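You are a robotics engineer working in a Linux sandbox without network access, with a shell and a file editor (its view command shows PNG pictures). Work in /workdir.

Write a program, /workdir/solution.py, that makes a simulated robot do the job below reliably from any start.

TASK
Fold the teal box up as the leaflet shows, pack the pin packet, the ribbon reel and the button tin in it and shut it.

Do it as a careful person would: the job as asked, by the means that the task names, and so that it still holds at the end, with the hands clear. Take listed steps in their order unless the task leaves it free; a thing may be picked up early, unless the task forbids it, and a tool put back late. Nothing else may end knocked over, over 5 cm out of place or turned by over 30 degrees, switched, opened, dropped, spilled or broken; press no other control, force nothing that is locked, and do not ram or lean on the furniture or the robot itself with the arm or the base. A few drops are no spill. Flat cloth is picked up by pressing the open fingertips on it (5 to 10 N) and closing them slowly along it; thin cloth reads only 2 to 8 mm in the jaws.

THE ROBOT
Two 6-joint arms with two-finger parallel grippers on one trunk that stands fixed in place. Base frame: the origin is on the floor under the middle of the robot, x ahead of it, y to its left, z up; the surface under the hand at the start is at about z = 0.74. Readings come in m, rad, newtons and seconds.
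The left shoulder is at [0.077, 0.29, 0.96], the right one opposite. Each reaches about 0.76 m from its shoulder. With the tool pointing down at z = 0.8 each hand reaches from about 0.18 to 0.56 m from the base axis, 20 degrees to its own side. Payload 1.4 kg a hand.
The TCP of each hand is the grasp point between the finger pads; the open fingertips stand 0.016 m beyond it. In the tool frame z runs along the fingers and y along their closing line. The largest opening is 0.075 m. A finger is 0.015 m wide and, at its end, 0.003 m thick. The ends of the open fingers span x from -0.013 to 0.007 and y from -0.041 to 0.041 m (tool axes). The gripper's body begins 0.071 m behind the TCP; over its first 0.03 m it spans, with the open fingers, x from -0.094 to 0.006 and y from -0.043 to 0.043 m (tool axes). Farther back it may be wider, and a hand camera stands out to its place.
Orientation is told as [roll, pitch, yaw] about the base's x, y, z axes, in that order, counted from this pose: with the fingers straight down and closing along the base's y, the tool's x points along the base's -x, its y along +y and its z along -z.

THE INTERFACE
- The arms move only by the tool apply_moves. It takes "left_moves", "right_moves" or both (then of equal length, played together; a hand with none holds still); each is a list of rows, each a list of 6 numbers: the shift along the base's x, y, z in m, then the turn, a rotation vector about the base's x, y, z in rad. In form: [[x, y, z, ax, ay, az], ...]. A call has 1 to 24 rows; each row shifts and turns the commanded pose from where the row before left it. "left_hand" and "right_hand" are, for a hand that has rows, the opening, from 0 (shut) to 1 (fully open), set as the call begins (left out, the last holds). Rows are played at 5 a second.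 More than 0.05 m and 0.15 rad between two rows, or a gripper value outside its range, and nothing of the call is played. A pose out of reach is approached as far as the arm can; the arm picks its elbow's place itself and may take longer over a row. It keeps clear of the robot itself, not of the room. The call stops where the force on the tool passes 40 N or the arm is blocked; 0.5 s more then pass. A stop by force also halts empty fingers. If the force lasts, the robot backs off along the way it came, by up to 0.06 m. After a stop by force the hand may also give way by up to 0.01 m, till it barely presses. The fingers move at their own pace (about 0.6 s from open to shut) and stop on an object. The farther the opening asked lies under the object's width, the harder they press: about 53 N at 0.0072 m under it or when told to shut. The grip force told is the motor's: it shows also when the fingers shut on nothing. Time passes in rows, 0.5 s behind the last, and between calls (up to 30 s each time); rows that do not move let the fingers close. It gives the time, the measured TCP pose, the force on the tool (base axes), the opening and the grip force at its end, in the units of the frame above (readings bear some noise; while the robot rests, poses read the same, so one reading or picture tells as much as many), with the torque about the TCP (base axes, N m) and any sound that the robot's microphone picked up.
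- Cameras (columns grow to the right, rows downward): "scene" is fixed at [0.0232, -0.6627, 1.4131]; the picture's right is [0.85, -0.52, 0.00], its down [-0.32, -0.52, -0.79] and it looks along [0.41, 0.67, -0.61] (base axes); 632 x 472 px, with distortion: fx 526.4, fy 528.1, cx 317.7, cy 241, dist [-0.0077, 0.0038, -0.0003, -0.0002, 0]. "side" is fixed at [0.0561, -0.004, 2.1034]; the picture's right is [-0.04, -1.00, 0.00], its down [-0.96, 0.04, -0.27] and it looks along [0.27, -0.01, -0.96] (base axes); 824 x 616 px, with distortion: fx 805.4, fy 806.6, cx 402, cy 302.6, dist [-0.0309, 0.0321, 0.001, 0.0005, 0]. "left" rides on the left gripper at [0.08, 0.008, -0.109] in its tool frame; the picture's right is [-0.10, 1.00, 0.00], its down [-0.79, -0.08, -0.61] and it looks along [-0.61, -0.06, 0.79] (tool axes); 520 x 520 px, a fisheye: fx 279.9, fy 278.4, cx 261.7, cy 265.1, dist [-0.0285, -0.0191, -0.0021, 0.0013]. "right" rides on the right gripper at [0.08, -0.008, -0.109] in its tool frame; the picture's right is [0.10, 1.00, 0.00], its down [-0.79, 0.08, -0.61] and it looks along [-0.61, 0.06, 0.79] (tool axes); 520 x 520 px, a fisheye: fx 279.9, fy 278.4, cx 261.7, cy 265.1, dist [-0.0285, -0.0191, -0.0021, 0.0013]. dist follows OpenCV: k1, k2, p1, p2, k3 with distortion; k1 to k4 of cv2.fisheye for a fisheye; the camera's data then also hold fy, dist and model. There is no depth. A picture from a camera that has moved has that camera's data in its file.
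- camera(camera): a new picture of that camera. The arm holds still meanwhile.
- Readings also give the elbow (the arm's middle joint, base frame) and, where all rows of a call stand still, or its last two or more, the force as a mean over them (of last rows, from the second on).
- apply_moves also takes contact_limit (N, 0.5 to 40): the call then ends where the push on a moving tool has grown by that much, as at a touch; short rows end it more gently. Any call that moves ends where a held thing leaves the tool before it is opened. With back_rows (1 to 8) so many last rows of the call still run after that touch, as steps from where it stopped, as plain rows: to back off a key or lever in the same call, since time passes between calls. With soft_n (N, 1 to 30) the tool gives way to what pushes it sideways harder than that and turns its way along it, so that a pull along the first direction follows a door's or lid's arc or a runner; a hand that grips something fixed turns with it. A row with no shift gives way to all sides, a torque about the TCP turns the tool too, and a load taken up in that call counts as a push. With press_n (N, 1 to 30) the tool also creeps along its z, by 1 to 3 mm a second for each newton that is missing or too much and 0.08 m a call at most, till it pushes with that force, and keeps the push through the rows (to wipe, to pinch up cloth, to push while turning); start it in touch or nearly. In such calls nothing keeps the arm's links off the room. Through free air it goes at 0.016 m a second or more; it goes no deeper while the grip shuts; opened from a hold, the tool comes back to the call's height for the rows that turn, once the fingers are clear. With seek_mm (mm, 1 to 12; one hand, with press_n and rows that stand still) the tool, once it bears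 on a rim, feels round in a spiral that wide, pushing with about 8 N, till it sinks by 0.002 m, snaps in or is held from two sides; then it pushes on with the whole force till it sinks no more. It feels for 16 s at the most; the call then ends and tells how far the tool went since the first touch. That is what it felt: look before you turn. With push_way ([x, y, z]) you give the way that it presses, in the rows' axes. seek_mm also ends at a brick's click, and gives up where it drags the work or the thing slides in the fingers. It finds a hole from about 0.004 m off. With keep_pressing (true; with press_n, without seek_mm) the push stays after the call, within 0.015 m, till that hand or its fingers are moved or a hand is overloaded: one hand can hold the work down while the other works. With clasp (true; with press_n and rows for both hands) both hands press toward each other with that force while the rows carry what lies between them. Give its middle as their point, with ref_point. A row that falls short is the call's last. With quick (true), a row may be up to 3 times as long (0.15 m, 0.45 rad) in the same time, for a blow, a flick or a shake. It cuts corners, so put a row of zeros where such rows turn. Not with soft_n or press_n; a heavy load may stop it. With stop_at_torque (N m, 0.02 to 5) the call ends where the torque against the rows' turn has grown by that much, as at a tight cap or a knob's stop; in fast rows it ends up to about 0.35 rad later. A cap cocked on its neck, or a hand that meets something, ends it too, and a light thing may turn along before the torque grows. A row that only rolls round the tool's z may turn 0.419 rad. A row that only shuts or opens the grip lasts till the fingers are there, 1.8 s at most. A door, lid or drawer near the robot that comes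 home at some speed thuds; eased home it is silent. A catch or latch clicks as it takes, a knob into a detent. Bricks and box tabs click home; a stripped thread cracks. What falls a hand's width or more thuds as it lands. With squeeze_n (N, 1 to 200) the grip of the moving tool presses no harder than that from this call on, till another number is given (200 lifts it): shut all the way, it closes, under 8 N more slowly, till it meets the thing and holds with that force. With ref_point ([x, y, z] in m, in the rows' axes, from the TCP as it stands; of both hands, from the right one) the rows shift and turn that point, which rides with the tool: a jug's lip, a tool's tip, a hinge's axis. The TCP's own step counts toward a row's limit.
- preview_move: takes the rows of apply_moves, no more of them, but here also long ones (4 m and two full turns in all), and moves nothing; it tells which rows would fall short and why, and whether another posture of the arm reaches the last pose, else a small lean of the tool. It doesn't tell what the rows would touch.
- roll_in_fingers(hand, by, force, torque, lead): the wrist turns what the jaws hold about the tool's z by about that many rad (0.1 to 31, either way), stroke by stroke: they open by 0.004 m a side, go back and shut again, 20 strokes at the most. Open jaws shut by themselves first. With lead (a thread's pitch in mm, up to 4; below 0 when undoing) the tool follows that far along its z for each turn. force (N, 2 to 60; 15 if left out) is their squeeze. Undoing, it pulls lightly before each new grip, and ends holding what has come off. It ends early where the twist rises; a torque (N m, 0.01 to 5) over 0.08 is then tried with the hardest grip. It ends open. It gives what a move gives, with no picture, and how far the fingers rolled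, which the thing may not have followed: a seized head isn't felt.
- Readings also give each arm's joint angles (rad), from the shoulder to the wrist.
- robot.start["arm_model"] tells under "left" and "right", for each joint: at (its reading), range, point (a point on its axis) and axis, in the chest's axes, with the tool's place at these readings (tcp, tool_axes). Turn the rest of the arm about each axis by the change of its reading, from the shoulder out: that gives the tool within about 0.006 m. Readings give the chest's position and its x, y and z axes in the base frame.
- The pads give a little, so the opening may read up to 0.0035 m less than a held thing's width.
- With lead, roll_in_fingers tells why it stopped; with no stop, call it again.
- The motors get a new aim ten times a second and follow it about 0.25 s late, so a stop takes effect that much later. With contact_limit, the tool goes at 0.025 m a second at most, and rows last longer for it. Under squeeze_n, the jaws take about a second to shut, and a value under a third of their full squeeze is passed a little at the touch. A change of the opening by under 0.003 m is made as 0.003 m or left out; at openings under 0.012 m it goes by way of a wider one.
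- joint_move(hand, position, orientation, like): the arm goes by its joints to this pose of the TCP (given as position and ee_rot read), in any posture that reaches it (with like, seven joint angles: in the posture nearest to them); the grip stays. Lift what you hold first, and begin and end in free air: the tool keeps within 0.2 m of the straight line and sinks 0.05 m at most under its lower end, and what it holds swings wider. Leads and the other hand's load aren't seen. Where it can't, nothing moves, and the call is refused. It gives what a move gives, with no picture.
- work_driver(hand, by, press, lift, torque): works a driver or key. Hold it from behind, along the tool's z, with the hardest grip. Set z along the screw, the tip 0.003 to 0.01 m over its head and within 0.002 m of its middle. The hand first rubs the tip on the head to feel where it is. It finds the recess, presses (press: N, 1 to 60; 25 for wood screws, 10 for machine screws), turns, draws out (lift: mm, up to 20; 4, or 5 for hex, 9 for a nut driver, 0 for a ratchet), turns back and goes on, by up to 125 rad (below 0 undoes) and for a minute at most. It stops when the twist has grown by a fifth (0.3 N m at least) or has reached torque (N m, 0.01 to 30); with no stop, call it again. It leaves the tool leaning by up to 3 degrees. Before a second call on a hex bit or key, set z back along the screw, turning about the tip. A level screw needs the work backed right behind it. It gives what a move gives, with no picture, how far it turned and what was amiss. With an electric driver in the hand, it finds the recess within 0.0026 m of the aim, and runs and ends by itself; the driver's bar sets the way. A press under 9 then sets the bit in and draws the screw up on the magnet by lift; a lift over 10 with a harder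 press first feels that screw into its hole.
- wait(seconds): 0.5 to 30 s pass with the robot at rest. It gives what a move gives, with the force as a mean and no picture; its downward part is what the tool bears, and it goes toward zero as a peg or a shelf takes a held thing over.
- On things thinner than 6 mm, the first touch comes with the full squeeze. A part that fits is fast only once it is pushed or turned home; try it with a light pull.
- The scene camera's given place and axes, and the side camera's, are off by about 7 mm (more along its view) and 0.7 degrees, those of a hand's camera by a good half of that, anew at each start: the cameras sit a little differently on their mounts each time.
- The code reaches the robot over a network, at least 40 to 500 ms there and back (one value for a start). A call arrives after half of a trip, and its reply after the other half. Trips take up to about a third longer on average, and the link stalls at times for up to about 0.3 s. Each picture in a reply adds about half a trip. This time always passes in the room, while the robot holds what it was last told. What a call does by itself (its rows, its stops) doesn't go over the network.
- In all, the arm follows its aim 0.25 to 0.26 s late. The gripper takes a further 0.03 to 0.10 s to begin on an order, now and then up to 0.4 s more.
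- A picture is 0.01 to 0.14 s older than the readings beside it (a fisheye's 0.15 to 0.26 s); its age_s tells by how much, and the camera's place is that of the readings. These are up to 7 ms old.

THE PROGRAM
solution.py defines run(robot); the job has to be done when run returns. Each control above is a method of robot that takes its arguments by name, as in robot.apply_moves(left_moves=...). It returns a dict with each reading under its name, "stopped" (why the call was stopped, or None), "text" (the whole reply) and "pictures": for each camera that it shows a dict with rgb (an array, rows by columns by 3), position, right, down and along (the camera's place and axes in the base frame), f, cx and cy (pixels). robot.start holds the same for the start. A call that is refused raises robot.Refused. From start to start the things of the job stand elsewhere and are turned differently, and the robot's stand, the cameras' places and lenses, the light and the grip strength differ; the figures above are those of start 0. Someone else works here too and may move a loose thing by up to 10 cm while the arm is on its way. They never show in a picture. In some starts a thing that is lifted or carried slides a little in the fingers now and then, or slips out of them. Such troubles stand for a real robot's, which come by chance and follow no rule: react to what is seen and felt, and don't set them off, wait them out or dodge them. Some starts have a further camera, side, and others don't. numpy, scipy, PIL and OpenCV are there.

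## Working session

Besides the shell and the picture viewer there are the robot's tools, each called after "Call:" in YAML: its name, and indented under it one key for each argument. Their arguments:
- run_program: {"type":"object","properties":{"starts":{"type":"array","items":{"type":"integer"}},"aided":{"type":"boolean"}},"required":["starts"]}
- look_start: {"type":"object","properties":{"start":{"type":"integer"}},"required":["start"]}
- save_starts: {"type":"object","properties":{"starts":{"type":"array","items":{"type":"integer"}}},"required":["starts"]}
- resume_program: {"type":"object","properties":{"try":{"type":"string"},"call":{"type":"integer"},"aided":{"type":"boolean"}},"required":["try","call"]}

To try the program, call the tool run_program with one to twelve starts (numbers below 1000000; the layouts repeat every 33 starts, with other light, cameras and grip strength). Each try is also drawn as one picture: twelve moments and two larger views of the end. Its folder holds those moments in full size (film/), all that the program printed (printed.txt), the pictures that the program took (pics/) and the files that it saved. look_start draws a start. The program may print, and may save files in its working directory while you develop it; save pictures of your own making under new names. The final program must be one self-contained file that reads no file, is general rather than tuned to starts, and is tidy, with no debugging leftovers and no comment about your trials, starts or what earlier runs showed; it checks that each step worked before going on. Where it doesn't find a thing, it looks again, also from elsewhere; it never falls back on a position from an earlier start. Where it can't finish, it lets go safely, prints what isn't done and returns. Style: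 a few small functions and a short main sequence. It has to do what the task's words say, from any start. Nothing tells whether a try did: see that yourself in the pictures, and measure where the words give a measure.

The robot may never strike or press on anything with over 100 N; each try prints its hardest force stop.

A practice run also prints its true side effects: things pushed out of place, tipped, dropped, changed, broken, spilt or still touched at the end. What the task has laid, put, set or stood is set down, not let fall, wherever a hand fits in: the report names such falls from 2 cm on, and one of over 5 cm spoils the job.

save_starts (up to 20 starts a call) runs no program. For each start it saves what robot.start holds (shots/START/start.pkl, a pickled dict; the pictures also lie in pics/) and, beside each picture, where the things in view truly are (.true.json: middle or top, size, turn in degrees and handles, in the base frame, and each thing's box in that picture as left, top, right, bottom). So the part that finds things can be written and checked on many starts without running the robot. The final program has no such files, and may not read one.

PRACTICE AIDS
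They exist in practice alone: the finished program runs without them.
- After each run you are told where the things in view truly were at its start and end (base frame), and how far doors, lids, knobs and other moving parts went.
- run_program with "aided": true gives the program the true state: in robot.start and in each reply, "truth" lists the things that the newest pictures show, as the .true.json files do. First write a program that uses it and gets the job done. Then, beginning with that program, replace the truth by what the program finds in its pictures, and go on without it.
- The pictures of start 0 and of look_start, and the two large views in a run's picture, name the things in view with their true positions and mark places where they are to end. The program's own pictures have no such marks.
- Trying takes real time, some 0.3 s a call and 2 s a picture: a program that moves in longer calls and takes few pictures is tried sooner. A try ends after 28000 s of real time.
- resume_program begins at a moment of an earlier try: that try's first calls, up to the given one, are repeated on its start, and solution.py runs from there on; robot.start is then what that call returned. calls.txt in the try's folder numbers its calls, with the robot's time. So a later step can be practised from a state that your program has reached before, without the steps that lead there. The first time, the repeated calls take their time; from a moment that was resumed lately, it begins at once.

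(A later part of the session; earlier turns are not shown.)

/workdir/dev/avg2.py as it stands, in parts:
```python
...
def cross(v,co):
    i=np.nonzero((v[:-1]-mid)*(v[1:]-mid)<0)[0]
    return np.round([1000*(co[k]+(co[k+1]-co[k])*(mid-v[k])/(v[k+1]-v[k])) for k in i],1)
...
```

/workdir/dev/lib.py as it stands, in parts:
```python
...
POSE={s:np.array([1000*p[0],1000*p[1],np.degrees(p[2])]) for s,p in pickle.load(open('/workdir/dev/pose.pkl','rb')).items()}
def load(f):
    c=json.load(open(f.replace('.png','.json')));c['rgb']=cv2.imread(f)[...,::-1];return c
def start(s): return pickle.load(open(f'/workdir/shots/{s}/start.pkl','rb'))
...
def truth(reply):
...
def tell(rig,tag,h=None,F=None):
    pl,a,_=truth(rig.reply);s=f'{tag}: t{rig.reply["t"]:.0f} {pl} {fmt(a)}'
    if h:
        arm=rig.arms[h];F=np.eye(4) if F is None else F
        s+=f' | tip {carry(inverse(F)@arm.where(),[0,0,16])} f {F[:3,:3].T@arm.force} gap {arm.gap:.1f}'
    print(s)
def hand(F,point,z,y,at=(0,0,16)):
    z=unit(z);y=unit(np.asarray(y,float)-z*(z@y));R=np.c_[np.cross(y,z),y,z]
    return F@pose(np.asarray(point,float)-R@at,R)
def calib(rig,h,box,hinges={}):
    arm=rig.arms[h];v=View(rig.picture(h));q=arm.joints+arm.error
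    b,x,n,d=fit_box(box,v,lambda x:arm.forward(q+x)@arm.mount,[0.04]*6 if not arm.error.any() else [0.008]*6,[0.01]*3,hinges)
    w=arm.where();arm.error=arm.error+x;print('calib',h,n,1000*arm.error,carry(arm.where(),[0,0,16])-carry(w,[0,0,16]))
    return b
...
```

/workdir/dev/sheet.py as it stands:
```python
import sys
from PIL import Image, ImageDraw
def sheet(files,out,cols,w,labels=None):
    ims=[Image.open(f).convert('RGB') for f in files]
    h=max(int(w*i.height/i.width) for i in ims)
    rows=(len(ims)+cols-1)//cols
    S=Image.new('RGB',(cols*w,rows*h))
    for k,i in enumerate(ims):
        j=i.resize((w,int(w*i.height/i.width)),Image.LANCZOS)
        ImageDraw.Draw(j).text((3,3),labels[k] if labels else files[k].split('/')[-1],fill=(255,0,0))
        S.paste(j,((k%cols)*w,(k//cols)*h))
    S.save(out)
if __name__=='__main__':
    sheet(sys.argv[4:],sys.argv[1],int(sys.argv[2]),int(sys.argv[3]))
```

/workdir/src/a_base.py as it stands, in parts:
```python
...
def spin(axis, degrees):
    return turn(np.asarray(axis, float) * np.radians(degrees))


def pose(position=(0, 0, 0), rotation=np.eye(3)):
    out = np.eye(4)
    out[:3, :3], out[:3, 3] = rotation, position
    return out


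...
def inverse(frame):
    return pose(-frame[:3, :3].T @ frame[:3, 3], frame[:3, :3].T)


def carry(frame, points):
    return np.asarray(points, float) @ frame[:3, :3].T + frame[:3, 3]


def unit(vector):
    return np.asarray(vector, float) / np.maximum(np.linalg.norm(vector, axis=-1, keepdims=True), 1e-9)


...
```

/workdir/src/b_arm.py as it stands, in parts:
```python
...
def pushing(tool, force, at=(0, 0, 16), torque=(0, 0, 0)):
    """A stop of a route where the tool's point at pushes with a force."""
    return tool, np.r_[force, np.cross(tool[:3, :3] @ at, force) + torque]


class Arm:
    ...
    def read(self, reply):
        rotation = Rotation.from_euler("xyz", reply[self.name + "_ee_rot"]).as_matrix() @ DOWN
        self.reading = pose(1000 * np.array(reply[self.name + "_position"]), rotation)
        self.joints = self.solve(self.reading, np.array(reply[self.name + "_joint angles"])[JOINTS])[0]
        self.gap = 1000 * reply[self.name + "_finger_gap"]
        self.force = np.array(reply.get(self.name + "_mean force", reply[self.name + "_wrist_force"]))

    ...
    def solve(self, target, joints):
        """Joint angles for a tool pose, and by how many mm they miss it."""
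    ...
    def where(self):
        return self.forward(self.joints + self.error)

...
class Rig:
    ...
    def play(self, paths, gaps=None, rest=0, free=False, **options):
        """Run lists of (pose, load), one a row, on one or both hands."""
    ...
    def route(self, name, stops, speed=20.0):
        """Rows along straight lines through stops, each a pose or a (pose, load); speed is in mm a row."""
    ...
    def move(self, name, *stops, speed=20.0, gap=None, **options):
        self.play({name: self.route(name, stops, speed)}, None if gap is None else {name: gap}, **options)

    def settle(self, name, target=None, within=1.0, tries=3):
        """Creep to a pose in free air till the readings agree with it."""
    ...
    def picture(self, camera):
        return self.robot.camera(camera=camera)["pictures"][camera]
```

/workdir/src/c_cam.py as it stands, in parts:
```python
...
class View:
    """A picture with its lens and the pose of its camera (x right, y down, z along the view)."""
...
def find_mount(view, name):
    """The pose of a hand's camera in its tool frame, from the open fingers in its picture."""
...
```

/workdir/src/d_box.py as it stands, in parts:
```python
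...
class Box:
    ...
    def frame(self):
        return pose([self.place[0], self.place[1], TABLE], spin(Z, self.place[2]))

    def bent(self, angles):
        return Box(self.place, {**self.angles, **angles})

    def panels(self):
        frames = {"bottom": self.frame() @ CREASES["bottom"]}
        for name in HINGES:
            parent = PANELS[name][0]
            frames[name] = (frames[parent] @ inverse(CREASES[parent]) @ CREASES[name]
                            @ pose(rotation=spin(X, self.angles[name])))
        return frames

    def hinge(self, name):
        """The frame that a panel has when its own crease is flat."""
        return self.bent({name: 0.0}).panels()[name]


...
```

View /workdir/view/a.png

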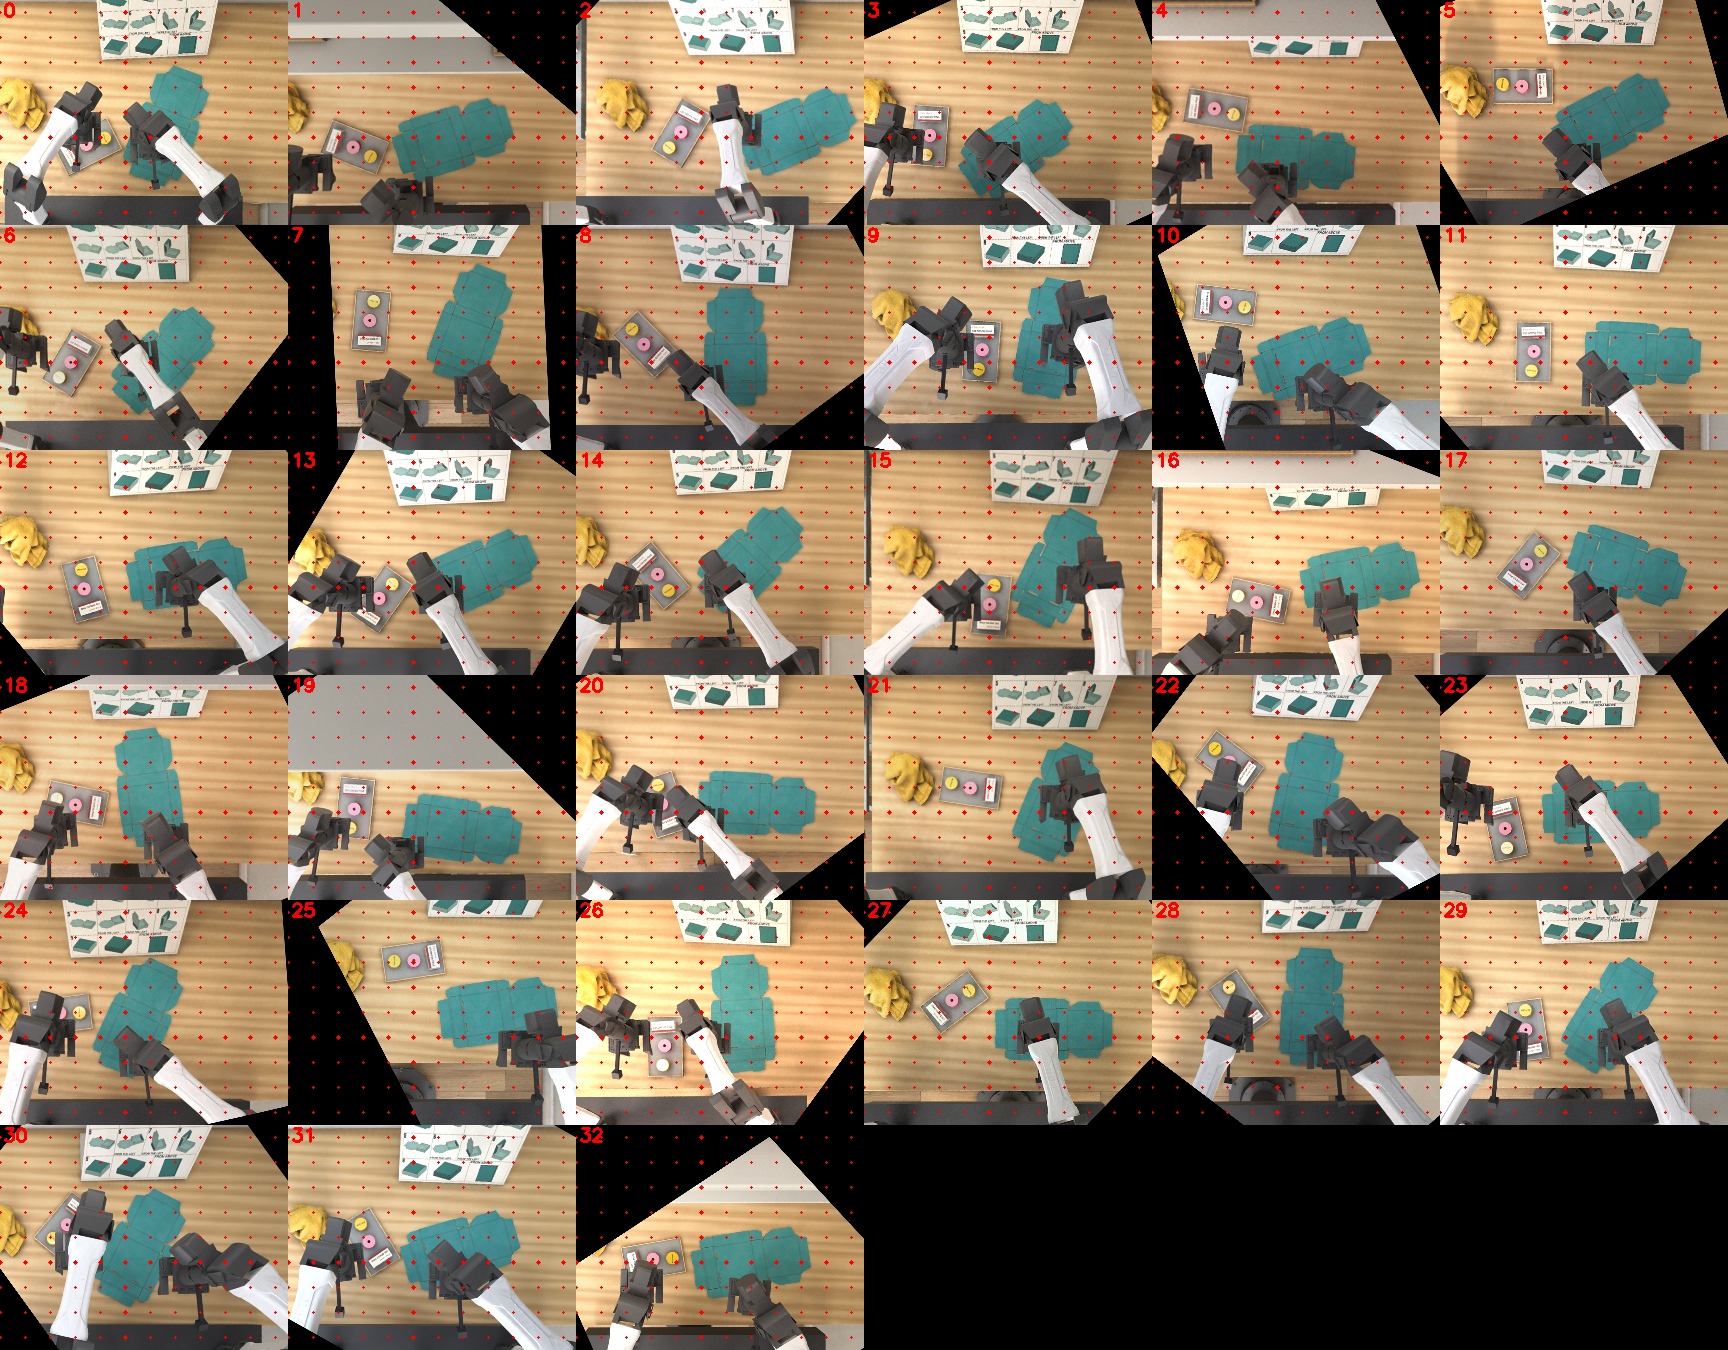

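```bash
cd /workdir; cat >> dev/lib.py <<'E'
def tbox(rig,box,reply=None):
    pl,a,_=truth(reply or rig.reply);return Box(pl[:3],{**box.angles,**a})
def best(arm,f):
    "flip with the easier wrist"
    c=[]
    for sg in (1,-1):
        q,m=arm.solve(f(sg),np.r_[arm.joints[:3],0,0,0] if 0 else arm.joints);c.append((m>1,abs(q[5]),sg))
    return min(c)[2]
def pinch(P,p,psi,sg):
    a=np.array([np.sin(np.radians(psi)),np.cos(np.radians(psi)),0])
    return hand(P,[p[0],p[1],0],-a,Z*sg)
E
cat > solution.py <<'E'
import sys;sys.path.insert(0,'/workdir/dev')
from lib import *
def run(robot):
    rig=Rig(robot);box=Box(POSE[24]);h='right';arm=rig.arms[h]
    for k in HANDS: rig.arms[k].mount=find_mount(View(robot.start['pictures'][k]),k)[0]
    def st(z,al,gap,y=-16):
        return hand(H,[0,y,z],spin(X,al)@-Z,Y*sg,at=(0,-gap/2*sg,16))
    ear='right front ear';N=13
    for rnd,roll in enumerate((24,22)):
        H=box.hinge(ear)@pose([4.5,0,0]);R=H[:3,:3];sg=1
        if rnd==0:
            rig.play({h:rig.route(h,[st(40,-2,75)]),'left':rig.route('left',[pose([200,350,1000],DOWN)])},{h:75},rest=1,free=True)
            calib(rig,h,box)
        rig.move(h,st(22,-2,75),speed=8,free=True);rig.settle(h);calib(rig,h,box);rig.settle(h,st(7,-2,75))
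        rig.move(h,st(2,-2,75),pushing(st(2,-2,75),-N*Z,(0,-15*sg,16)),speed=6)
        rig.move(h,pushing(st(2,-2,70),-N*Z,(0,-20*sg,16)),rest=3,gap=0,squeeze_n=6)
        rig.move(h,pushing(st(2,0,70),-N*Z,(0,-33*sg,16),R@[40,0,0]),pushing(st(2,roll,66),-N*Z,(0,-33*sg,16),R@[70,0,0]),speed=28,rest=0);tell(rig,'roll',h,H)
        rig.move(h,pushing(st(2,roll,75),-3*Z,(0,-33*sg,16)),rest=1,gap=75,squeeze_n=200,speed=40)
        rig.move(h,st(15,roll,75,y=-8),st(60,-2,75),speed=12);tell(rig,'off');box=tbox(rig,box)
    eps=box.angles[ear]
    def at(phi,sg): return pinch(box.bent({'right side':phi}).panels()[ear],(-2,36),-62,sg)
    sg=best(arm,lambda s:at(25,s));T=at(25,sg);print('sg',sg,'elev',np.degrees(np.arcsin(-T[2,2])),arm.solve(T,arm.joints))
    back=unit(-T[:3,2]*[1,1,0]);sh=lambda v:pose(v)@T
    rig.move(h,sh(back*40+60*Z),sh(back*35+4*Z),gap=26,free=True);calib(rig,h,box);rig.settle(h,sh(back*30-5*Z))
    rig.move(h,sh(-5*Z),T,speed=6);tell(rig,'under');rig.picture(h)
    rig.move(h,T,gap=0,rest=2);tell(rig,'shut',h,box.frame());rig.picture(h)
    for a,b in ((25,45),(45,70),(70,90),(90,102)):
        rig.move(h,*[pushing(at(p,sg),-4*Z,torque=box.frame()[:3,1]*-200) for p in np.linspace(a,b,4)],speed=25,rest=1);tell(rig,f'phi{b}',h,box.frame());print('  tq',1000*box.frame()[:3,:3].T@rig.reply['right_torque'])
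    rig.picture(h)
    rig.move(h,at(90,sg),gap=30,rest=2);tell(rig,'open')
    rig.move(h,at(90,sg)@pose([0,0,-70]));tell(rig,'off')
    for k in range(2): print(truth(robot.wait(seconds=10))[1]['right side'])
E
```

```text
(no output)
```

Call:
run_program:
  starts: [24]
  aided: true

```text
start 24: the program crashed; ended at 36 s after 26 calls; force stops 0; side effects: none; picture: runs/013_start24/film.png
truly, at the start (base frame, m): teal box middle [0.421, -0.031, 0.741], turned -115.0 degrees; pin packet middle [0.479, 0.328, 0.756], turned 10.0 degrees; teal box inside top [0.423, -0.032, 0.743], turned -115.0 degrees; ribbon reel middle [0.494, 0.254, 0.756], turned -173.0 degrees; button tin middle [0.495, 0.178, 0.756], turned -1.0 degrees; teal box inner wall middle [0.287, 0.03, 0.741], turned to 0.0 degrees (shut 90.0, open 0.0); teal box right front ear middle [0.287, -0.083, 0.741], turned to -0.0 degrees (shut 90.0, open 0.0); teal box wall top middle [0.309, 0.02, 0.741], turned to -0.0 degrees (shut 90.0, open 0.0); teal box front wall middle [0.332, 0.01, 0.741], turned to -0.0 degrees (shut 90.0, open 0.0); teal box right side middle [0.378, -0.125, 0.741], turned to 0.0 degrees (shut 90.0, open 0.0); teal box left front ear middle [0.373, 0.104, 0.741], turned to -0.0 degrees (shut 90.0, open 0.0); teal box left side middle [0.464, 0.062, 0.741], turned to 0.0 degrees (shut 90.0, open 0.0); goods tray middle [0.489, 0.254, 0.745], turned 7.0 degrees; teal box right back ear middle [0.467, -0.166, 0.741], turned to 0.0 degrees (shut 90.0, open 0.0); teal box back wall middle [0.51, -0.072, 0.741], turned to -0.0 degrees (shut 90.0, open 0.0); teal box left back ear middle [0.553, 0.021, 0.741], turned to 0.0 degrees (shut 90.0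, open 0.0)
truly, at the end (base frame, m): teal box middle [0.423, -0.031, 0.742], turned -115.0 degrees; pin packet middle [0.479, 0.328, 0.756], turned 10.0 degrees; teal box inside top [0.425, -0.032, 0.743], turned -115.0 degrees; ribbon reel middle [0.494, 0.254, 0.756], turned -173.0 degrees; button tin middle [0.495, 0.178, 0.756], turned -1.0 degrees; teal box right front ear middle [0.29, -0.083, 0.748], turned to 12.8 degrees (shut 90.0, open 0.0); teal box front wall middle [0.334, 0.01, 0.742], turned to 0.1 degrees (shut 90.0, open 0.0); teal box wall top middle [0.312, 0.021, 0.742], turned to -0.0 degrees (shut 90.0, open 0.0); teal box right side middle [0.38, -0.125, 0.742], turned to -0.0 degrees (shut 90.0, open 0.0); teal box inner wall middle [0.289, 0.031, 0.742], turned to -0.0 degrees (shut 90.0, open 0.0); teal box left front ear middle [0.376, 0.105, 0.742], turned to 0.1 degrees (shut 90.0, open 0.0); teal box right back ear middle [0.469, -0.165, 0.742], turned to 0.0 degrees (shut 90.0, open 0.0); teal box back wall middle [0.513, -0.072, 0.742], turned to -0.0 degrees (shut 90.0, open 0.0); teal box left side middle [0.467, 0.063, 0.742], turned to -0.0 degrees (shut 90.0, open 0.0); teal box left back ear middle [0.555, 0.021, 0.742], turned to 0.1 degrees (shut 90.0, open 0.0); teal box right lid wing middle [0.56, -0.197, 0.742], turned to 0.0 degrees (shut 90.0, open 0.0)
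truly, parts that move: teal box inner wall turns from 90 (shut) to 0 (open) degrees: 0 at the start, 0 to 0 on the way, -0 at the end; teal box right front ear turns from 90 (shut) to 0 (open) degrees: -0 at the start, -0 to 12.8 on the way, 12.8 at the end; teal box wall top turns from 90 (shut) to 0 (open) degrees: -0 at the start, -0 to -0 on the way, -0 at the end; teal box front wall turns from 90 (shut) to 0 (open) degrees: -0 at the start, -0 to 0.1 on the way, 0.1 at the end; teal box right side turns from 90 (shut) to 0 (open) degrees: 0 at the start, 0 to 0 on the way, -0 at the end; teal box left front ear turns from 90 (shut) to 0 (open) degrees: -0 at the start, -0 to 0.1 on the way, 0.1 at the end; teal box left side turns from 90 (shut) to 0 (open) degrees: 0 at the start, 0 to 0 on the way, -0 at the end; teal box right back ear turns from 90 (shut) to 0 (open) degrees: 0 at the start, 0 to 0 on the way, 0 at the end
calib right 165 [-10.3  -7.   14.3  -4.9 -14.  -45.3] [-0.1 -3.8 -0.7]
calib right 144 [-14.7  -5.   15.8 -12.6  -6.9 -50. ] [ 2.7 -1.3 -1. ]
roll: t16 [ 419.  -30. -115.  742.    0.] RF7 | tip [-0.6 12.9  9.9] f [-0.6  0.5 10. ] gap 47.1
off: t20 [ 419.  -30. -115.  742.    0.] RF7
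calib right 149 [-17.9  -4.7  17.9 -11.2  -8.  -60.9] [ 0.1 -1.7 -0.3]
roll: t33 [ 423.  -31. -115.  742.    0.] RF13 | tip [ 0.  15.4  8.8] f [-0.6  0.7 11. ] gap 46.8
off: t36 [ 423.  -31. -115.  742.    0.] RF13
sg -1 elev 27.86666152971645 (array([ 1.2,  1. ,  2.9, -1.5,  2.1, -1.3]), np.float64(55.39425668889834))
Traceback (most recent call last):
  File "solution.py", line 24, in run
    rig.move(h,sh(back*40+60*Z),sh(back*35+4*Z),gap=26,free=True);calib(rig,h,box);rig.settle(h,sh(back*30-5*Z))
    ~~~~~~~~^^^^^^^^^^^^^^^^^^^^^^^^^^^^^^^^^^^^^^^^^^^^^^^^^^^^^
  File "lib", line 213, in move
  File "lib", line 180, in play
  File "lib", line 145, in row
lib.Trouble: the right hand cannot reach [ 238. -106.  826.]
```

```bash
cd /workdir; cat > solution.py <<'E'
import sys;sys.path.insert(0,'/workdir/dev')
from lib import *
def run(robot):
    rig=Rig(robot);box=Box(POSE[24]);h='right';arm=rig.arms[h]
    for k in HANDS: rig.arms[k].mount=find_mount(View(robot.start['pictures'][k]),k)[0]
    def st(z,al,gap,y=-16):
        return hand(H,[0,y,z],spin(X,al)@-Z,Y*sg,at=(0,-gap/2*sg,16))
    def show(tag):
        T=inverse(H)@arm.where();print(tag,'t%.1f'%rig.reply['t'],'ear',truth(rig.reply)[1].get(ear),'in',carry(T,[0,-arm.gap/2*sg,16])[1:],'out',carry(T,[0,arm.gap/2*sg,16])[1:],'f',R.T@arm.force,'tq %.0f'%(1000*R.T@rig.reply['right_torque'])[0],'gap',round(arm.gap,1),rig.reply[h+'_grasp_force'])
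    ear='right front ear';N=13
    for rnd in range(3):
        H=box.hinge(ear)@pose([4.5,0,0]);R=H[:3,:3];sg=1
        if rnd==0:
            rig.play({h:rig.route(h,[st(40,-2,75)]),'left':rig.route('left',[pose([200,350,1000],DOWN)])},{h:75},rest=1,free=True)
            calib(rig,h,box)
        rig.move(h,st(22,-2,75),speed=8,free=True);rig.settle(h);calib(rig,h,box);rig.settle(h,st(7,-2,75))
        rig.move(h,st(2,-2,75),pushing(st(2,-2,75),-N*Z,(0,-15*sg,16)),speed=6)
        rig.move(h,pushing(st(2,-2,70),-N*Z,(0,-20*sg,16)),rest=3,gap=0,squeeze_n=6);show('shut')
        if rnd==0:
            rig.move(h,pushing(st(2,0,70),-N*Z,(0,-33*sg,16),R@[40,0,0]),pushing(st(2,22,66),-N*Z,(0,-33*sg,16),R@[70,0,0]),speed=28,rest=0);show('roll');roll=22
        else:
            for roll in (2,2,6,6,10,14,18,22,26):
                rig.move(h,pushing(st(2,roll,69-roll*.2),-N*Z,(0,-33*sg,16),R@[60,0,0]),speed=28);show(f'a{roll}')
                if arm.gap<52: break
        rig.move(h,pushing(st(2,roll,75),-3*Z,(0,-33*sg,16)),rest=1,gap=75,squeeze_n=200,speed=40)
        rig.move(h,st(15,roll,75,y=-8),st(60,-2,75),speed=12);tell(rig,'off');box=tbox(rig,box)
E
```

```text
(no output)
```

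Call:
run_program:
  starts: [24]
  aided: true

```text
start 24: the program ran to its end; ended at 59 s after 50 calls; force stops 0; side effects: none; picture: runs/014_start24/film.png
truly, at the start (base frame, m): teal box middle [0.421, -0.031, 0.741], turned -115.0 degrees; pin packet middle [0.479, 0.328, 0.756], turned 10.0 degrees; teal box inside top [0.423, -0.032, 0.743], turned -115.0 degrees; ribbon reel middle [0.494, 0.254, 0.756], turned -173.0 degrees; button tin middle [0.495, 0.178, 0.756], turned -1.0 degrees; teal box inner wall middle [0.287, 0.03, 0.741], turned to 0.0 degrees (shut 90.0, open 0.0); teal box right front ear middle [0.287, -0.083, 0.741], turned to -0.0 degrees (shut 90.0, open 0.0); teal box wall top middle [0.309, 0.02, 0.741], turned to -0.0 degrees (shut 90.0, open 0.0); teal box front wall middle [0.332, 0.01, 0.741], turned to -0.0 degrees (shut 90.0, open 0.0); teal box right side middle [0.378, -0.125, 0.741], turned to 0.0 degrees (shut 90.0, open 0.0); teal box left front ear middle [0.373, 0.104, 0.741], turned to -0.0 degrees (shut 90.0, open 0.0); teal box left side middle [0.464, 0.062, 0.741], turned to 0.0 degrees (shut 90.0, open 0.0); goods tray middle [0.489, 0.254, 0.745], turned 7.0 degrees; teal box right back ear middle [0.467, -0.166, 0.741], turned to 0.0 degrees (shut 90.0, open 0.0); teal box back wall middle [0.51, -0.072, 0.741], turned to -0.0 degrees (shut 90.0, open 0.0); teal box left back ear middle [0.553, 0.021, 0.741], turned to 0.0 degrees (shut 90.0, open 0.0)
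truly, at the end (base frame, m): teal box middle [0.427, -0.031, 0.742], turned -114.0 degrees; pin packet middle [0.479, 0.328, 0.756], turned 10.0 degrees; teal box inside top [0.429, -0.032, 0.743], turned -114.0 degrees; ribbon reel middle [0.494, 0.254, 0.756], turned -173.0 degrees; button tin middle [0.495, 0.178, 0.756], turned -1.0 degrees; teal box right front ear middle [0.294, -0.084, 0.745], turned to 6.8 degrees (shut 90.0, open 0.0); teal box front wall middle [0.338, 0.009, 0.742], turned to 0.3 degrees (shut 90.0, open 0.0); teal box wall top middle [0.315, 0.019, 0.742], turned to -0.0 degrees (shut 90.0, open 0.0); teal box right side middle [0.385, -0.125, 0.742], turned to 0.0 degrees (shut 90.0, open 0.0); teal box inner wall middle [0.293, 0.029, 0.742], turned to -0.0 degrees (shut 90.0, open 0.0); teal box left front ear middle [0.378, 0.104, 0.742], turned to 0.0 degrees (shut 90.0, open 0.0); teal box right back ear middle [0.474, -0.165, 0.742], turned to 0.0 degrees (shut 90.0, open 0.0); teal box back wall middle [0.517, -0.072, 0.742], turned to -0.0 degrees (shut 90.0, open 0.0); teal box left side middle [0.47, 0.063, 0.742], turned to -0.0 degrees (shut 90.0, open 0.0); teal box left back ear middle [0.558, 0.022, 0.742], turned to 0.0 degrees (shut 90.0, open 0.0); teal box right lid wing middle [0.566, -0.196, 0.742], turned to 0.0 degrees (shut 90.0, open 0.0)
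truly, parts that move: teal box inner wall turns from 90 (shut) to 0 (open) degrees: 0 at the start, 0 to 0 on the way, -0 at the end; teal box right front ear turns from 90 (shut) to 0 (open) degrees: -0 at the start, -0 to 26.3 on the way, 6.8 at the end; teal box wall top turns from 90 (shut) to 0 (open) degrees: -0 at the start, -0 to -0 on the way, -0 at the end; teal box front wall turns from 90 (shut) to 0 (open) degrees: -0 at the start, -0 to 0.3 on the way, 0.3 at the end; teal box right side turns from 90 (shut) to 0 (open) degrees: 0 at the start, 0 to 0 on the way, 0 at the end; teal box left front ear turns from 90 (shut) to 0 (open) degrees: -0 at the start, -0 to -0 on the way, 0 at the end; teal box left side turns from 90 (shut) to 0 (open) degrees: 0 at the start, 0 to 0 on the way, -0 at the end; teal box right back ear turns from 90 (shut) to 0 (open) degrees: 0 at the start, 0 to 0 on the way, 0 at the end
calib right 167 [-11.3  -7.   14.1  -1.7 -14.5 -42.9] [-0.6 -4.5 -0.5]
calib right 145 [-13.1  -5.2  13.6 -10.7  -8.  -51. ] [ 3.   0.1 -0.7]
shut t13.9 ear 0.6 in [-11.6   0.6] out [55.  -1.5] f [-0.7  2.4 13.1] tq -462 gap 66.6 4.4
roll t15.9 ear 6.5 in [-7.   0.5] out [38.2 19.2] f [-0.3  0.5  9.3] tq -188 gap 48.9 0.0
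off: t19 [ 422.  -31. -115.  742.    0.] RF6
calib right 149 [-17.1  -5.5  13.7 -14.4  -9.2 -49.1] [ 1.3 -0.  -0.1]
shut t29.8 ear 6.5 in [-14.6   0.3] out [54.  -2.2] f [-1.1  1.7 13.9] tq -369 gap 68.7 7.6
a2 t30.5 ear 11.2 in [-14.4   0.2] out [53.9  2.3] f [-0.6  1.1 13.2] tq -502 gap 68.4 5.9
a2 t31.3 ear 11.7 in [-14.3   0.2] out [54.   2.7] f [-0.7  1.  14.4] tq -502 gap 68.4 5.4
a6 t32.1 ear 16.7 in [-14.6   0.3] out [53.1  7.3] f [-1.   1.3 13.6] tq -466 gap 68.1 3.6
a6 t32.8 ear 17.0 in [-14.5   0.4] out [53.2  7.8] f [-0.8  0.8 13.6] tq -524 gap 68.1 3.3
a10 t34.1 ear 21.7 in [-12.5   0.3] out [51.2 12. ] f [-1.2  0.7 13.3] tq -358 gap 64.8 6.0
a14 t34.9 ear 26.3 in [-12.9   0.3] out [49.7 15.9] f [-0.6  1.7 14.2] tq -434 gap 64.5 3.8
a18 t36.1 ear 9.3 in [-6.6  0.5] out [40.9 16.3] f [-0.9  0.8 12.6] tq -233 gap 50.1 0.1
off: t39 [ 424.  -31. -115.  742.    0.] RF9
calib right 151 [-17.7  -2.7  13.7 -12.7 -10.2 -49.4] [-0.6 -0.7 -0.8]
shut t50.9 ear 9.7 in [-10.9  -0.4] out [54.1 -2.4] f [-1.1  1.7 13.2] tq -394 gap 65.1 5.6
a2 t51.7 ear 14.1 in [-10.9  -0.3] out [54.2  1.9] f [-0.1  1.3 12.6] tq -474 gap 65.1 5.1
a2 t52.4 ear 14.7 in [-10.7  -0.2] out [54.3  2.4] f [-1.   0.9 13.4] tq -480 gap 65.1 4.7
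a6 t53.4 ear 20.2 in [-8.4 -0.1] out [52.7  7.3] f [-0.2  0.5 11.9] tq -390 gap 61.5 5.2
a6 t54.1 ear 20.1 in [-8.4 -0.2] out [52.7  7.2] f [-0.4  0.5 11.6] tq -398 gap 61.5 5.5
a10 t54.9 ear 24.1 in [-8.5 -0.3] out [51.7 10.7] f [-1.8  0.4 12.6] tq -403 gap 61.2 4.2
a14 t56.2 ear 0.9 in [-1.  -0.2] out [45.  12.6] f [ 0.2  1.1 10.6] tq -224 gap 47.7 0.1
off: t59 [ 427.  -31. -114.  742.    0.] RF7
```

```bash
cd /workdir; cat > dev/reach.py <<'E'
import sys;sys.path.insert(0,'/workdir/dev')
from lib import *
arm=Arm('right',start(0));print(arm.range.T, arm.zero, arm.points, arm.axes)
def ok(T):
    for seed in (arm.zero,np.r_[0,1.5,1.5,0,1.57,0]):
        q=seed
        q,m=arm.solve(T,q);q,m=arm.solve(T,q)
        if m<1 and (q>arm.range[:,0]+.05).all() and (q<arm.range[:,1]-.05).all(): return True
    return False
for lean in (35,55):
  for kind in ('y','x+','x-'):
    out=[]
    for az in range(0,181,30):   # where the wrist lies, seen from the tip: 0 = toward the base
        d=spin(Z,az)@-X;a=d*np.sin(np.radians(lean))+Z*np.cos(np.radians(lean));t=np.cross(Z,d)
        ys={'y':[np.cross(a,t),-np.cross(a,t)],'x+':[-t],'x-':[t]}[kind]
        s=''
        for y in ys:
            rs=[r for r in range(180,741,20) if ok(hand(np.eye(4),[60+r,-300,760],-a,y))]
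            s+=f'{rs[0]}-{rs[-1]} ' if rs else 'no '
        out.append(f'{az}:{s}')
        if kind!='y' and az==0: print('   x_tool z',hand(np.eye(4),[0,0,0],-a,y)[2,0].round(1))
    print(lean,kind,'| '.join(out))
E
python3 dev/reach.py
```

```text
[[-2.6 -1.5  0.  -1.5  0.  -2.1]
 [ 3.   2.1  3.1  1.5  3.1  2.1]] [0.7 0.2 1.5 1.4 1.6 0.7] [[  60.1 -300.2  919.1]
 [  75.  -286.8  960. ]
 [ 116.  -250.1 1218.2]
 [ 303.1  -82.5 1241.3]
 [ 332.9  -55.7 1167.6]
 [ 303.7  -81.9 1132. ]] [[ 0.   0.   1. ]
 [-0.7  0.7  0. ]
 [-0.7  0.7  0. ]
 [-0.7  0.7  0. ]
 [-0.7 -0.7 -0. ]
 [ 0.   0.  -1. ]]
35 y 0:260-680 260-680 | 30:180-620 no | 60:180-540 no | 90:180-460 no | 120:180-380 no | 150:180-340 180-360 | 180:180-320 180-320 
   x_tool z -0.6
35 x+ 0:240-640 | 30:200-620 | 60:180-580 | 90:180-520 | 120:no | 150:no | 180:no 
   x_tool z 0.6
35 x- 0:no | 30:no | 60:180-600 | 90:180-500 | 120:180-380 | 150:180-320 | 180:180-300 
55 y 0:340-740 340-740 | 30:180-680 380-740 | 60:180-560 no | 90:180-420 no | 120:180-280 180-320 | 150:180-220 180-240 | 180:180-200 180-200 
   x_tool z -0.8
55 x+ 0:320-720 | 30:280-680 | 60:180-620 | 90:480-480 | 120:no | 150:no | 180:no 
   x_tool z 0.8
55 x- 0:no | 30:180-200 | 60:180-620 | 90:180-440 | 120:180-280 | 150:180-220 | 180:180-200 
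```

```bash
cd /workdir; cat > solution.py <<'E'
import sys;sys.path.insert(0,'/workdir/dev')
from lib import *
def run(robot):
    rig=Rig(robot);box=Box(POSE[24]);h='right';arm=rig.arms[h]
    for k in HANDS: rig.arms[k].mount=find_mount(View(robot.start['pictures'][k]),k)[0]
    def st(z,al,gap,y=-17):
        return hand(H,[0,y,z],spin(X,al)@-Z,Y*sg,at=(0,-gap/2*sg,16))
    ear='right front ear';N=17;roll=24;B=box.frame()
    H=box.hinge(ear)@pose([4.5,0,0]);R=H[:3,:3];sg=1
    hold=lambda z:hand(box.frame(),[-112,0,z],[0.2,0.1,-1],Y)
    if rig.arms['left'].solve(hold(50),rig.arms['left'].joints)[1]>1: hold=lambda z:hand(box.frame(),[-112,0,z],[0.2,0.1,-1],-Y)
    rig.play({h:rig.route(h,[st(40,-2,75)]),'left':rig.route('left',[pose([250,330,980],DOWN)])},{h:75},rest=1,free=True)
    calib(rig,h,box)
    rig.move(h,st(22,-2,75),speed=8,free=True);rig.settle(h);calib(rig,h,box);rig.settle(h,st(7,-2,75))
    rig.move(h,st(2,-2,75),pushing(st(2,-2,75),-N*Z,(0,-15*sg,16)),speed=6)
    rig.move(h,pushing(st(2,-2,70),-N*Z,(0,-20*sg,16)),rest=3,gap=0,squeeze_n=9)
    rig.move(h,pushing(st(2,0,70),-N*Z,(0,-33*sg,16),R@[40,0,0]),pushing(st(2,roll,66),-N*Z,(0,-33*sg,16),R@[70,0,0]),speed=28,rest=0);tell(rig,'roll',h,H)
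    rig.move(h,pushing(st(2,roll,75),-3*Z,(0,-33*sg,16)),rest=1,gap=75,squeeze_n=200,speed=40)
    rig.move(h,st(15,roll,75,y=-8),st(60,-2,75),speed=12);tell(rig,'off');box=tbox(rig,box);B=box.frame()
    def at(phi,sg): return pinch(box.bent({'right side':phi}).panels()['right side'],(0,27),0,sg)
    sg=best(arm,lambda s:at(35,s));T=at(35,sg);print('sg',sg,arm.solve(T,arm.joints))
    low=lambda x,y,z,g=30:pose(carry(B,[x,y,z])-T[:3,:3]@[0,-sg*g/2,16],T[:3,:3])
    rig.play({h:rig.route(h,[low(140,-60,60),low(138,-100,15)]),'left':rig.route('left',[hold(80),hold(20)])},{h:30,'left':0},rest=1,free=True)
    calib(rig,h,box);rig.move('left',hold(2),pushing(hold(2),-7*Z),speed=6);rig.settle(h,low(130,-116,4.5))
    rig.move(h,low(107,-116,3.5),speed=5);tell(rig,'under',h,B)
    rig.move(h,low(107,-112,12),low(105,0,14),speed=8);tell(rig,'slid',h,B);rig.picture(h)
    rig.move(h,low(105,0,17,8),gap=8,speed=6);rig.move(h,T,gap=0,rest=2);tell(rig,'shut',h,B)
    rig.move('left',hold(100),pose([250,330,980],DOWN))
    a=35
    for b in (45,70,90,105):
        rig.move(h,*[pushing(at(p,sg),-5*Z,torque=B[:3,1]*-250) for p in np.linspace(a,b,4)],speed=25,rest=1);tell(rig,f'phi{b}',h,B);print('  tq',1000*B[:3,:3].T@rig.reply['right_torque']);a=b
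    rig.picture(h)
    rig.move(h,at(90,sg),gap=60,rest=2);tell(rig,'open')
    rig.move(h,at(90,sg)@pose([0,0,-70]));tell(rig,'off')
    for k in range(2): print(truth(robot.wait(seconds=10))[1]['right side'])
E
```

```text
(no output)
```

Call:
run_program:
  starts: [24]
  aided: true

```text
start 24: the program ran to its end; ended at 80 s after 36 calls; force stops 0; side effects: none; picture: runs/015_start24/film.png
truly, at the start (base frame, m): teal box middle [0.421, -0.031, 0.741], turned -115.0 degrees; pin packet middle [0.479, 0.328, 0.756], turned 10.0 degrees; teal box inside top [0.423, -0.032, 0.743], turned -115.0 degrees; ribbon reel middle [0.494, 0.254, 0.756], turned -173.0 degrees; button tin middle [0.495, 0.178, 0.756], turned -1.0 degrees; teal box inner wall middle [0.287, 0.03, 0.741], turned to 0.0 degrees (shut 90.0, open 0.0); teal box right front ear middle [0.287, -0.083, 0.741], turned to -0.0 degrees (shut 90.0, open 0.0); teal box wall top middle [0.309, 0.02, 0.741], turned to -0.0 degrees (shut 90.0, open 0.0); teal box front wall middle [0.332, 0.01, 0.741], turned to -0.0 degrees (shut 90.0, open 0.0); teal box right side middle [0.378, -0.125, 0.741], turned to 0.0 degrees (shut 90.0, open 0.0); teal box left front ear middle [0.373, 0.104, 0.741], turned to -0.0 degrees (shut 90.0, open 0.0); teal box left side middle [0.464, 0.062, 0.741], turned to 0.0 degrees (shut 90.0, open 0.0); goods tray middle [0.489, 0.254, 0.745], turned 7.0 degrees; teal box right back ear middle [0.467, -0.166, 0.741], turned to 0.0 degrees (shut 90.0, open 0.0); teal box back wall middle [0.51, -0.072, 0.741], turned to -0.0 degrees (shut 90.0, open 0.0); teal box left back ear middle [0.553, 0.021, 0.741], turned to 0.0 degrees (shut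 90.0, open 0.0)
truly, at the end (base frame, m): teal box middle [0.421, -0.03, 0.742], turned -115.0 degrees; pin packet middle [0.479, 0.328, 0.756], turned 10.0 degrees; teal box inside top [0.423, -0.031, 0.743], turned -115.0 degrees; ribbon reel middle [0.494, 0.254, 0.756], turned -173.0 degrees; button tin middle [0.495, 0.178, 0.756], turned -1.0 degrees; teal box right side middle [0.378, -0.124, 0.742], turned to -0.0 degrees (shut 90.0, open 0.0); teal box right back ear middle [0.466, -0.165, 0.742], turned to 0.1 degrees (shut 90.0, open 0.0); teal box back wall middle [0.51, -0.072, 0.742], turned to -0.0 degrees (shut 90.0, open 0.0); teal box right front ear middle [0.287, -0.082, 0.746], turned to 10.2 degrees (shut 90.0, open 0.0); teal box right lid wing middle [0.558, -0.197, 0.742], turned to 0.0 degrees (shut 90.0, open 0.0); teal box front wall middle [0.332, 0.011, 0.742], turned to 0.4 degrees (shut 90.0, open 0.0); teal box lid middle [0.595, -0.111, 0.742], turned to 0.0 degrees (shut 90.0, open 0.0); teal box wall top middle [0.309, 0.021, 0.742], turned to -0.0 degrees (shut 90.0, open 0.0); teal box left side middle [0.464, 0.063, 0.742], turned to -0.0 degrees (shut 90.0, open 0.0); teal box left back ear middle [0.553, 0.022, 0.742], turned to -0.0 degrees (shut 90.0, open 0.0); teal box inner wall middle [0.287, 0.031, 0.742], turned to -0.0 degrees (shut 90.0, open 0.0)
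truly, parts that move: teal box inner wall turns from 90 (shut) to 0 (open) degrees: 0 at the start, 0 to 0 on the way, -0 at the end; teal box right front ear turns from 90 (shut) to 0 (open) degrees: -0 at the start, -0 to 10.2 on the way, 10.2 at the end; teal box wall top turns from 90 (shut) to 0 (open) degrees: -0 at the start, -0 to -0 on the way, -0 at the end; teal box front wall turns from 90 (shut) to 0 (open) degrees: -0 at the start, -0 to 0.4 on the way, 0.4 at the end; teal box right side turns from 90 (shut) to 0 (open) degrees: 0 at the start, -0.1 to 0 on the way, -0 at the end; teal box left front ear turns from 90 (shut) to 0 (open) degrees: -0 at the start, -0 to 0.1 on the way, 0.1 at the end; teal box left side turns from 90 (shut) to 0 (open) degrees: 0 at the start, 0 to 0 on the way, -0 at the end; teal box right back ear turns from 90 (shut) to 0 (open) degrees: 0 at the start, 0 to 0.1 on the way, 0.1 at the end
calib right 166 [-11.1  -6.9  14.   -3.3 -14.3 -46.5] [-0.1 -4.2 -0.6]
calib right 151 [-17.6  -4.9  14.3  -8.1 -13.5 -57.4] [ 2.4 -1.3 -0.8]
roll: t16 [ 421.  -31. -115.  742.    0.] RF10 | tip [-1.1 14.8 11.5] f [-0.8 -0.2 14.9] gap 54.0
off: t19 [ 421.  -30. -115.  742.    0.] RF10
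sg 1 (array([ 0.1,  0.7,  2.4, -0.6,  0.8,  0.8]), np.float64(0.009442747699528386))
calib right 131 [-14.   -7.9  10.5  -6.  -17.1 -47.4] [0.8 1.7 1.9]
under: t36 [ 421.  -30. -115.  742.    0.] RF10 | tip [106.5 -82.6  48.7] f [ 1.6 -1.3  1.1] gap 29.4
slid: t40 [ 421.  -30. -115.  742.    0.] RF10 | tip [100.7  40.2  64.8] f [-0.6 -1.4  1.3] gap 29.4
shut: t42 [ 421.  -30. -115.  742.    0.] RF10 | tip [112.3  34.1  51.8] f [-0.1 -1.1  0.8] gap 0.0
phi45: t51 [ 421.  -30. -115.  742.    0.] RF10 | tip [116.3  32.2  39.4] f [ 0.2 -0.6 -0.8] gap 0.0
  tq [11.5 93.6 50. ]
phi70: t53 [ 421.  -30. -115.  742.    0.] RF10 | tip [114.4  29.   47.1] f [ 0.9 -0.6  0.3] gap 0.0
  tq [ 1.2 44.7 20. ]
phi90: t54 [ 421.  -30. -115.  742.    0.] RF10 | tip [97.7 32.4 53.6] f [ 1.1 -1.1  0.9] gap 0.0
  tq [ 9.1  4.2 10. ]
phi105: t56 [ 421.  -30. -115.  742.    0.] RF10 | tip [83.  34.8 52.8] f [ 3.3 -2.8  0.4] gap 0.0
  tq [-12.7  27.2  20. ]
open: t58 [ 421.  -30. -115.  742.    0.] RF10
off: t59 [ 421.  -30. -115.  742.    0.] RF10
-0.0
-0.0
```

```bash
cd /workdir; cat runs/015_start24/calls.txt | tr '\n' ';'; ls runs/015_start24/film; python3 dev/sheet.py view/a.png 3 480 $(ls runs/015_start24/film/* | sed -n 4,9p)
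```

```text
1 3.4 s apply_moves;2 3.4 s camera;3 4.8 s apply_moves;4 5.8 s apply_moves;5 5.8 s camera;6 7.6 s apply_moves;7 8.5 s apply_moves;8 9.5 s apply_moves;9 12.2 s apply_moves;10 13.5 s apply_moves;11 15.5 s apply_moves;12 16.7 s apply_moves;13 19.2 s apply_moves;14 24.1 s apply_moves;15 25.1 s apply_moves;16 25.1 s camera;17 27.5 s apply_moves;18 29.6 s apply_moves;19 32.2 s apply_moves;20 34.6 s apply_moves;21 36.2 s apply_moves;22 40.1 s apply_moves;23 40.2 s camera;24 41.2 s apply_moves;25 42.4 s apply_moves;26 47.8 s apply_moves;27 49.0 s apply_moves;28 50.6 s apply_moves;29 52.8 s apply_moves;30 54.4 s apply_moves;31 56.0 s apply_moves;32 56.0 s camera;33 57.8 s apply_moves;34 59.2 s apply_moves;35 69.8 s wait;36 80.3 s wait;00_0s.png
01_6s.png
02_12s.png
03_19s.png
04_25s.png
05_32s.png
06_48s.png
07_53s.png
08_58s.png
09_70s.png
10_80s.png
11_80s.png
```

View /workdir/view/a.png

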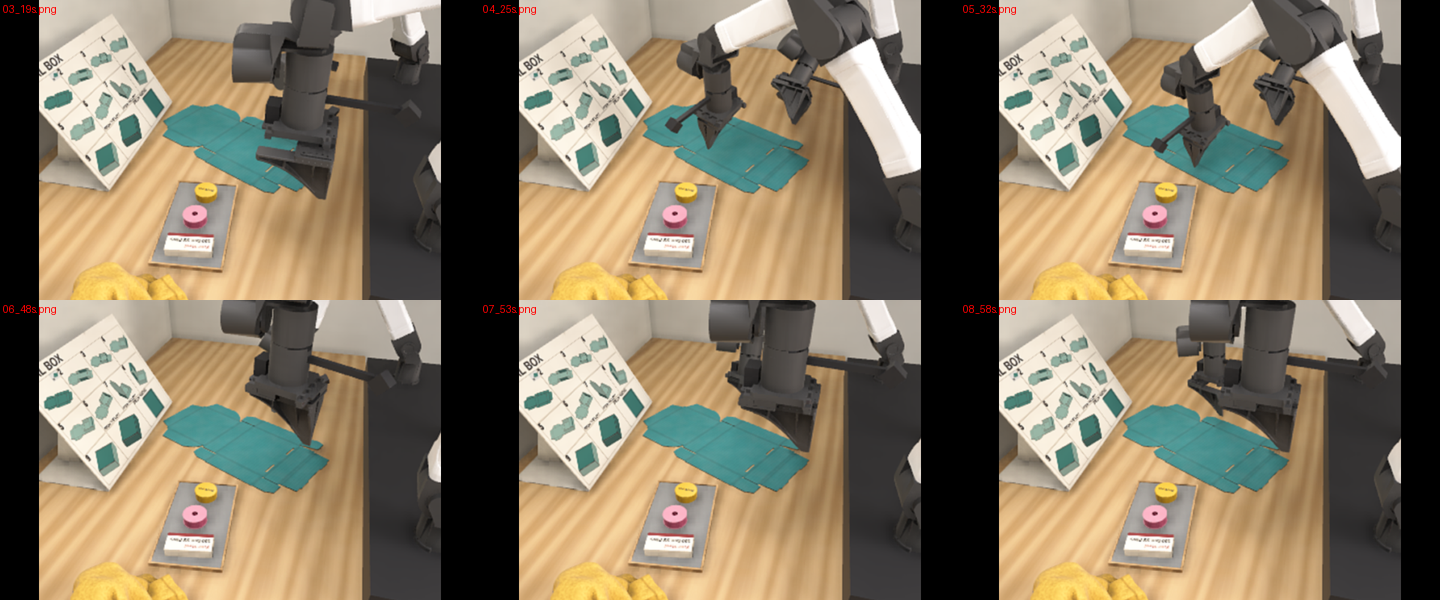

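```bash
cd /workdir; cat >> dev/lib.py <<'E'
import re
class Spy:
    "numbers the calls, prints odd replies"
    def __init__(s,robot,n=0): s.r=robot;s.n=n;s.start=robot.start;s.Refused=robot.Refused;s.seen=set()
    def __getattr__(s,k):
        f=getattr(s.r,k)
        def g(**a):
            out=f(**a);s.n+=1;s.last=out
            for l in out['text'].split('\n'):
                if not re.match(r'(t|left_[\w ]+|right_[\w ]+|chest \w+|truth|taken): ',l) and k!='camera':
                    key=re.sub(r'[-\d.]+','',l)
                    if key not in s.seen or 'short' in l or 'measured' in l: print(f'[{s.n}]',l[:330])
                    s.seen.add(key)
            return out
        return g
def mark(rig,tag,**k):
    n=rig.robot.n;d={a:b for a,b in rig.__dict__.items() if a!='robot'}
    pickle.dump((d,k,n),open(f'{tag}.pkl','wb'));print(f'mark {tag}: call {n}')
def again(robot,run,tag):
    d,k,n=pickle.load(open(glob.glob(f'/workdir/runs/{run:03d}_*/{tag}.pkl')[0],'rb'))
    rig=Rig.__new__(Rig);rig.__dict__.update(d);rig.robot=Spy(robot,n);return rig,k
E
python3 - <<'E'
s=open('solution.py').read()
s=s.replace("rig=Rig(robot);","rig=Rig(Spy(robot));").replace("    def at(phi,sg)","    mark(rig,'ear',box=box)\n    def at(phi,sg)")
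s=s[:s.index("    calib(rig,h,box);rig.move('left'")]+"    tell(rig,'there',h,B);print(rig.reply['text'][:1500])\n"
open('solution.py','w').write(s)
E
```

```text
(no output)
```

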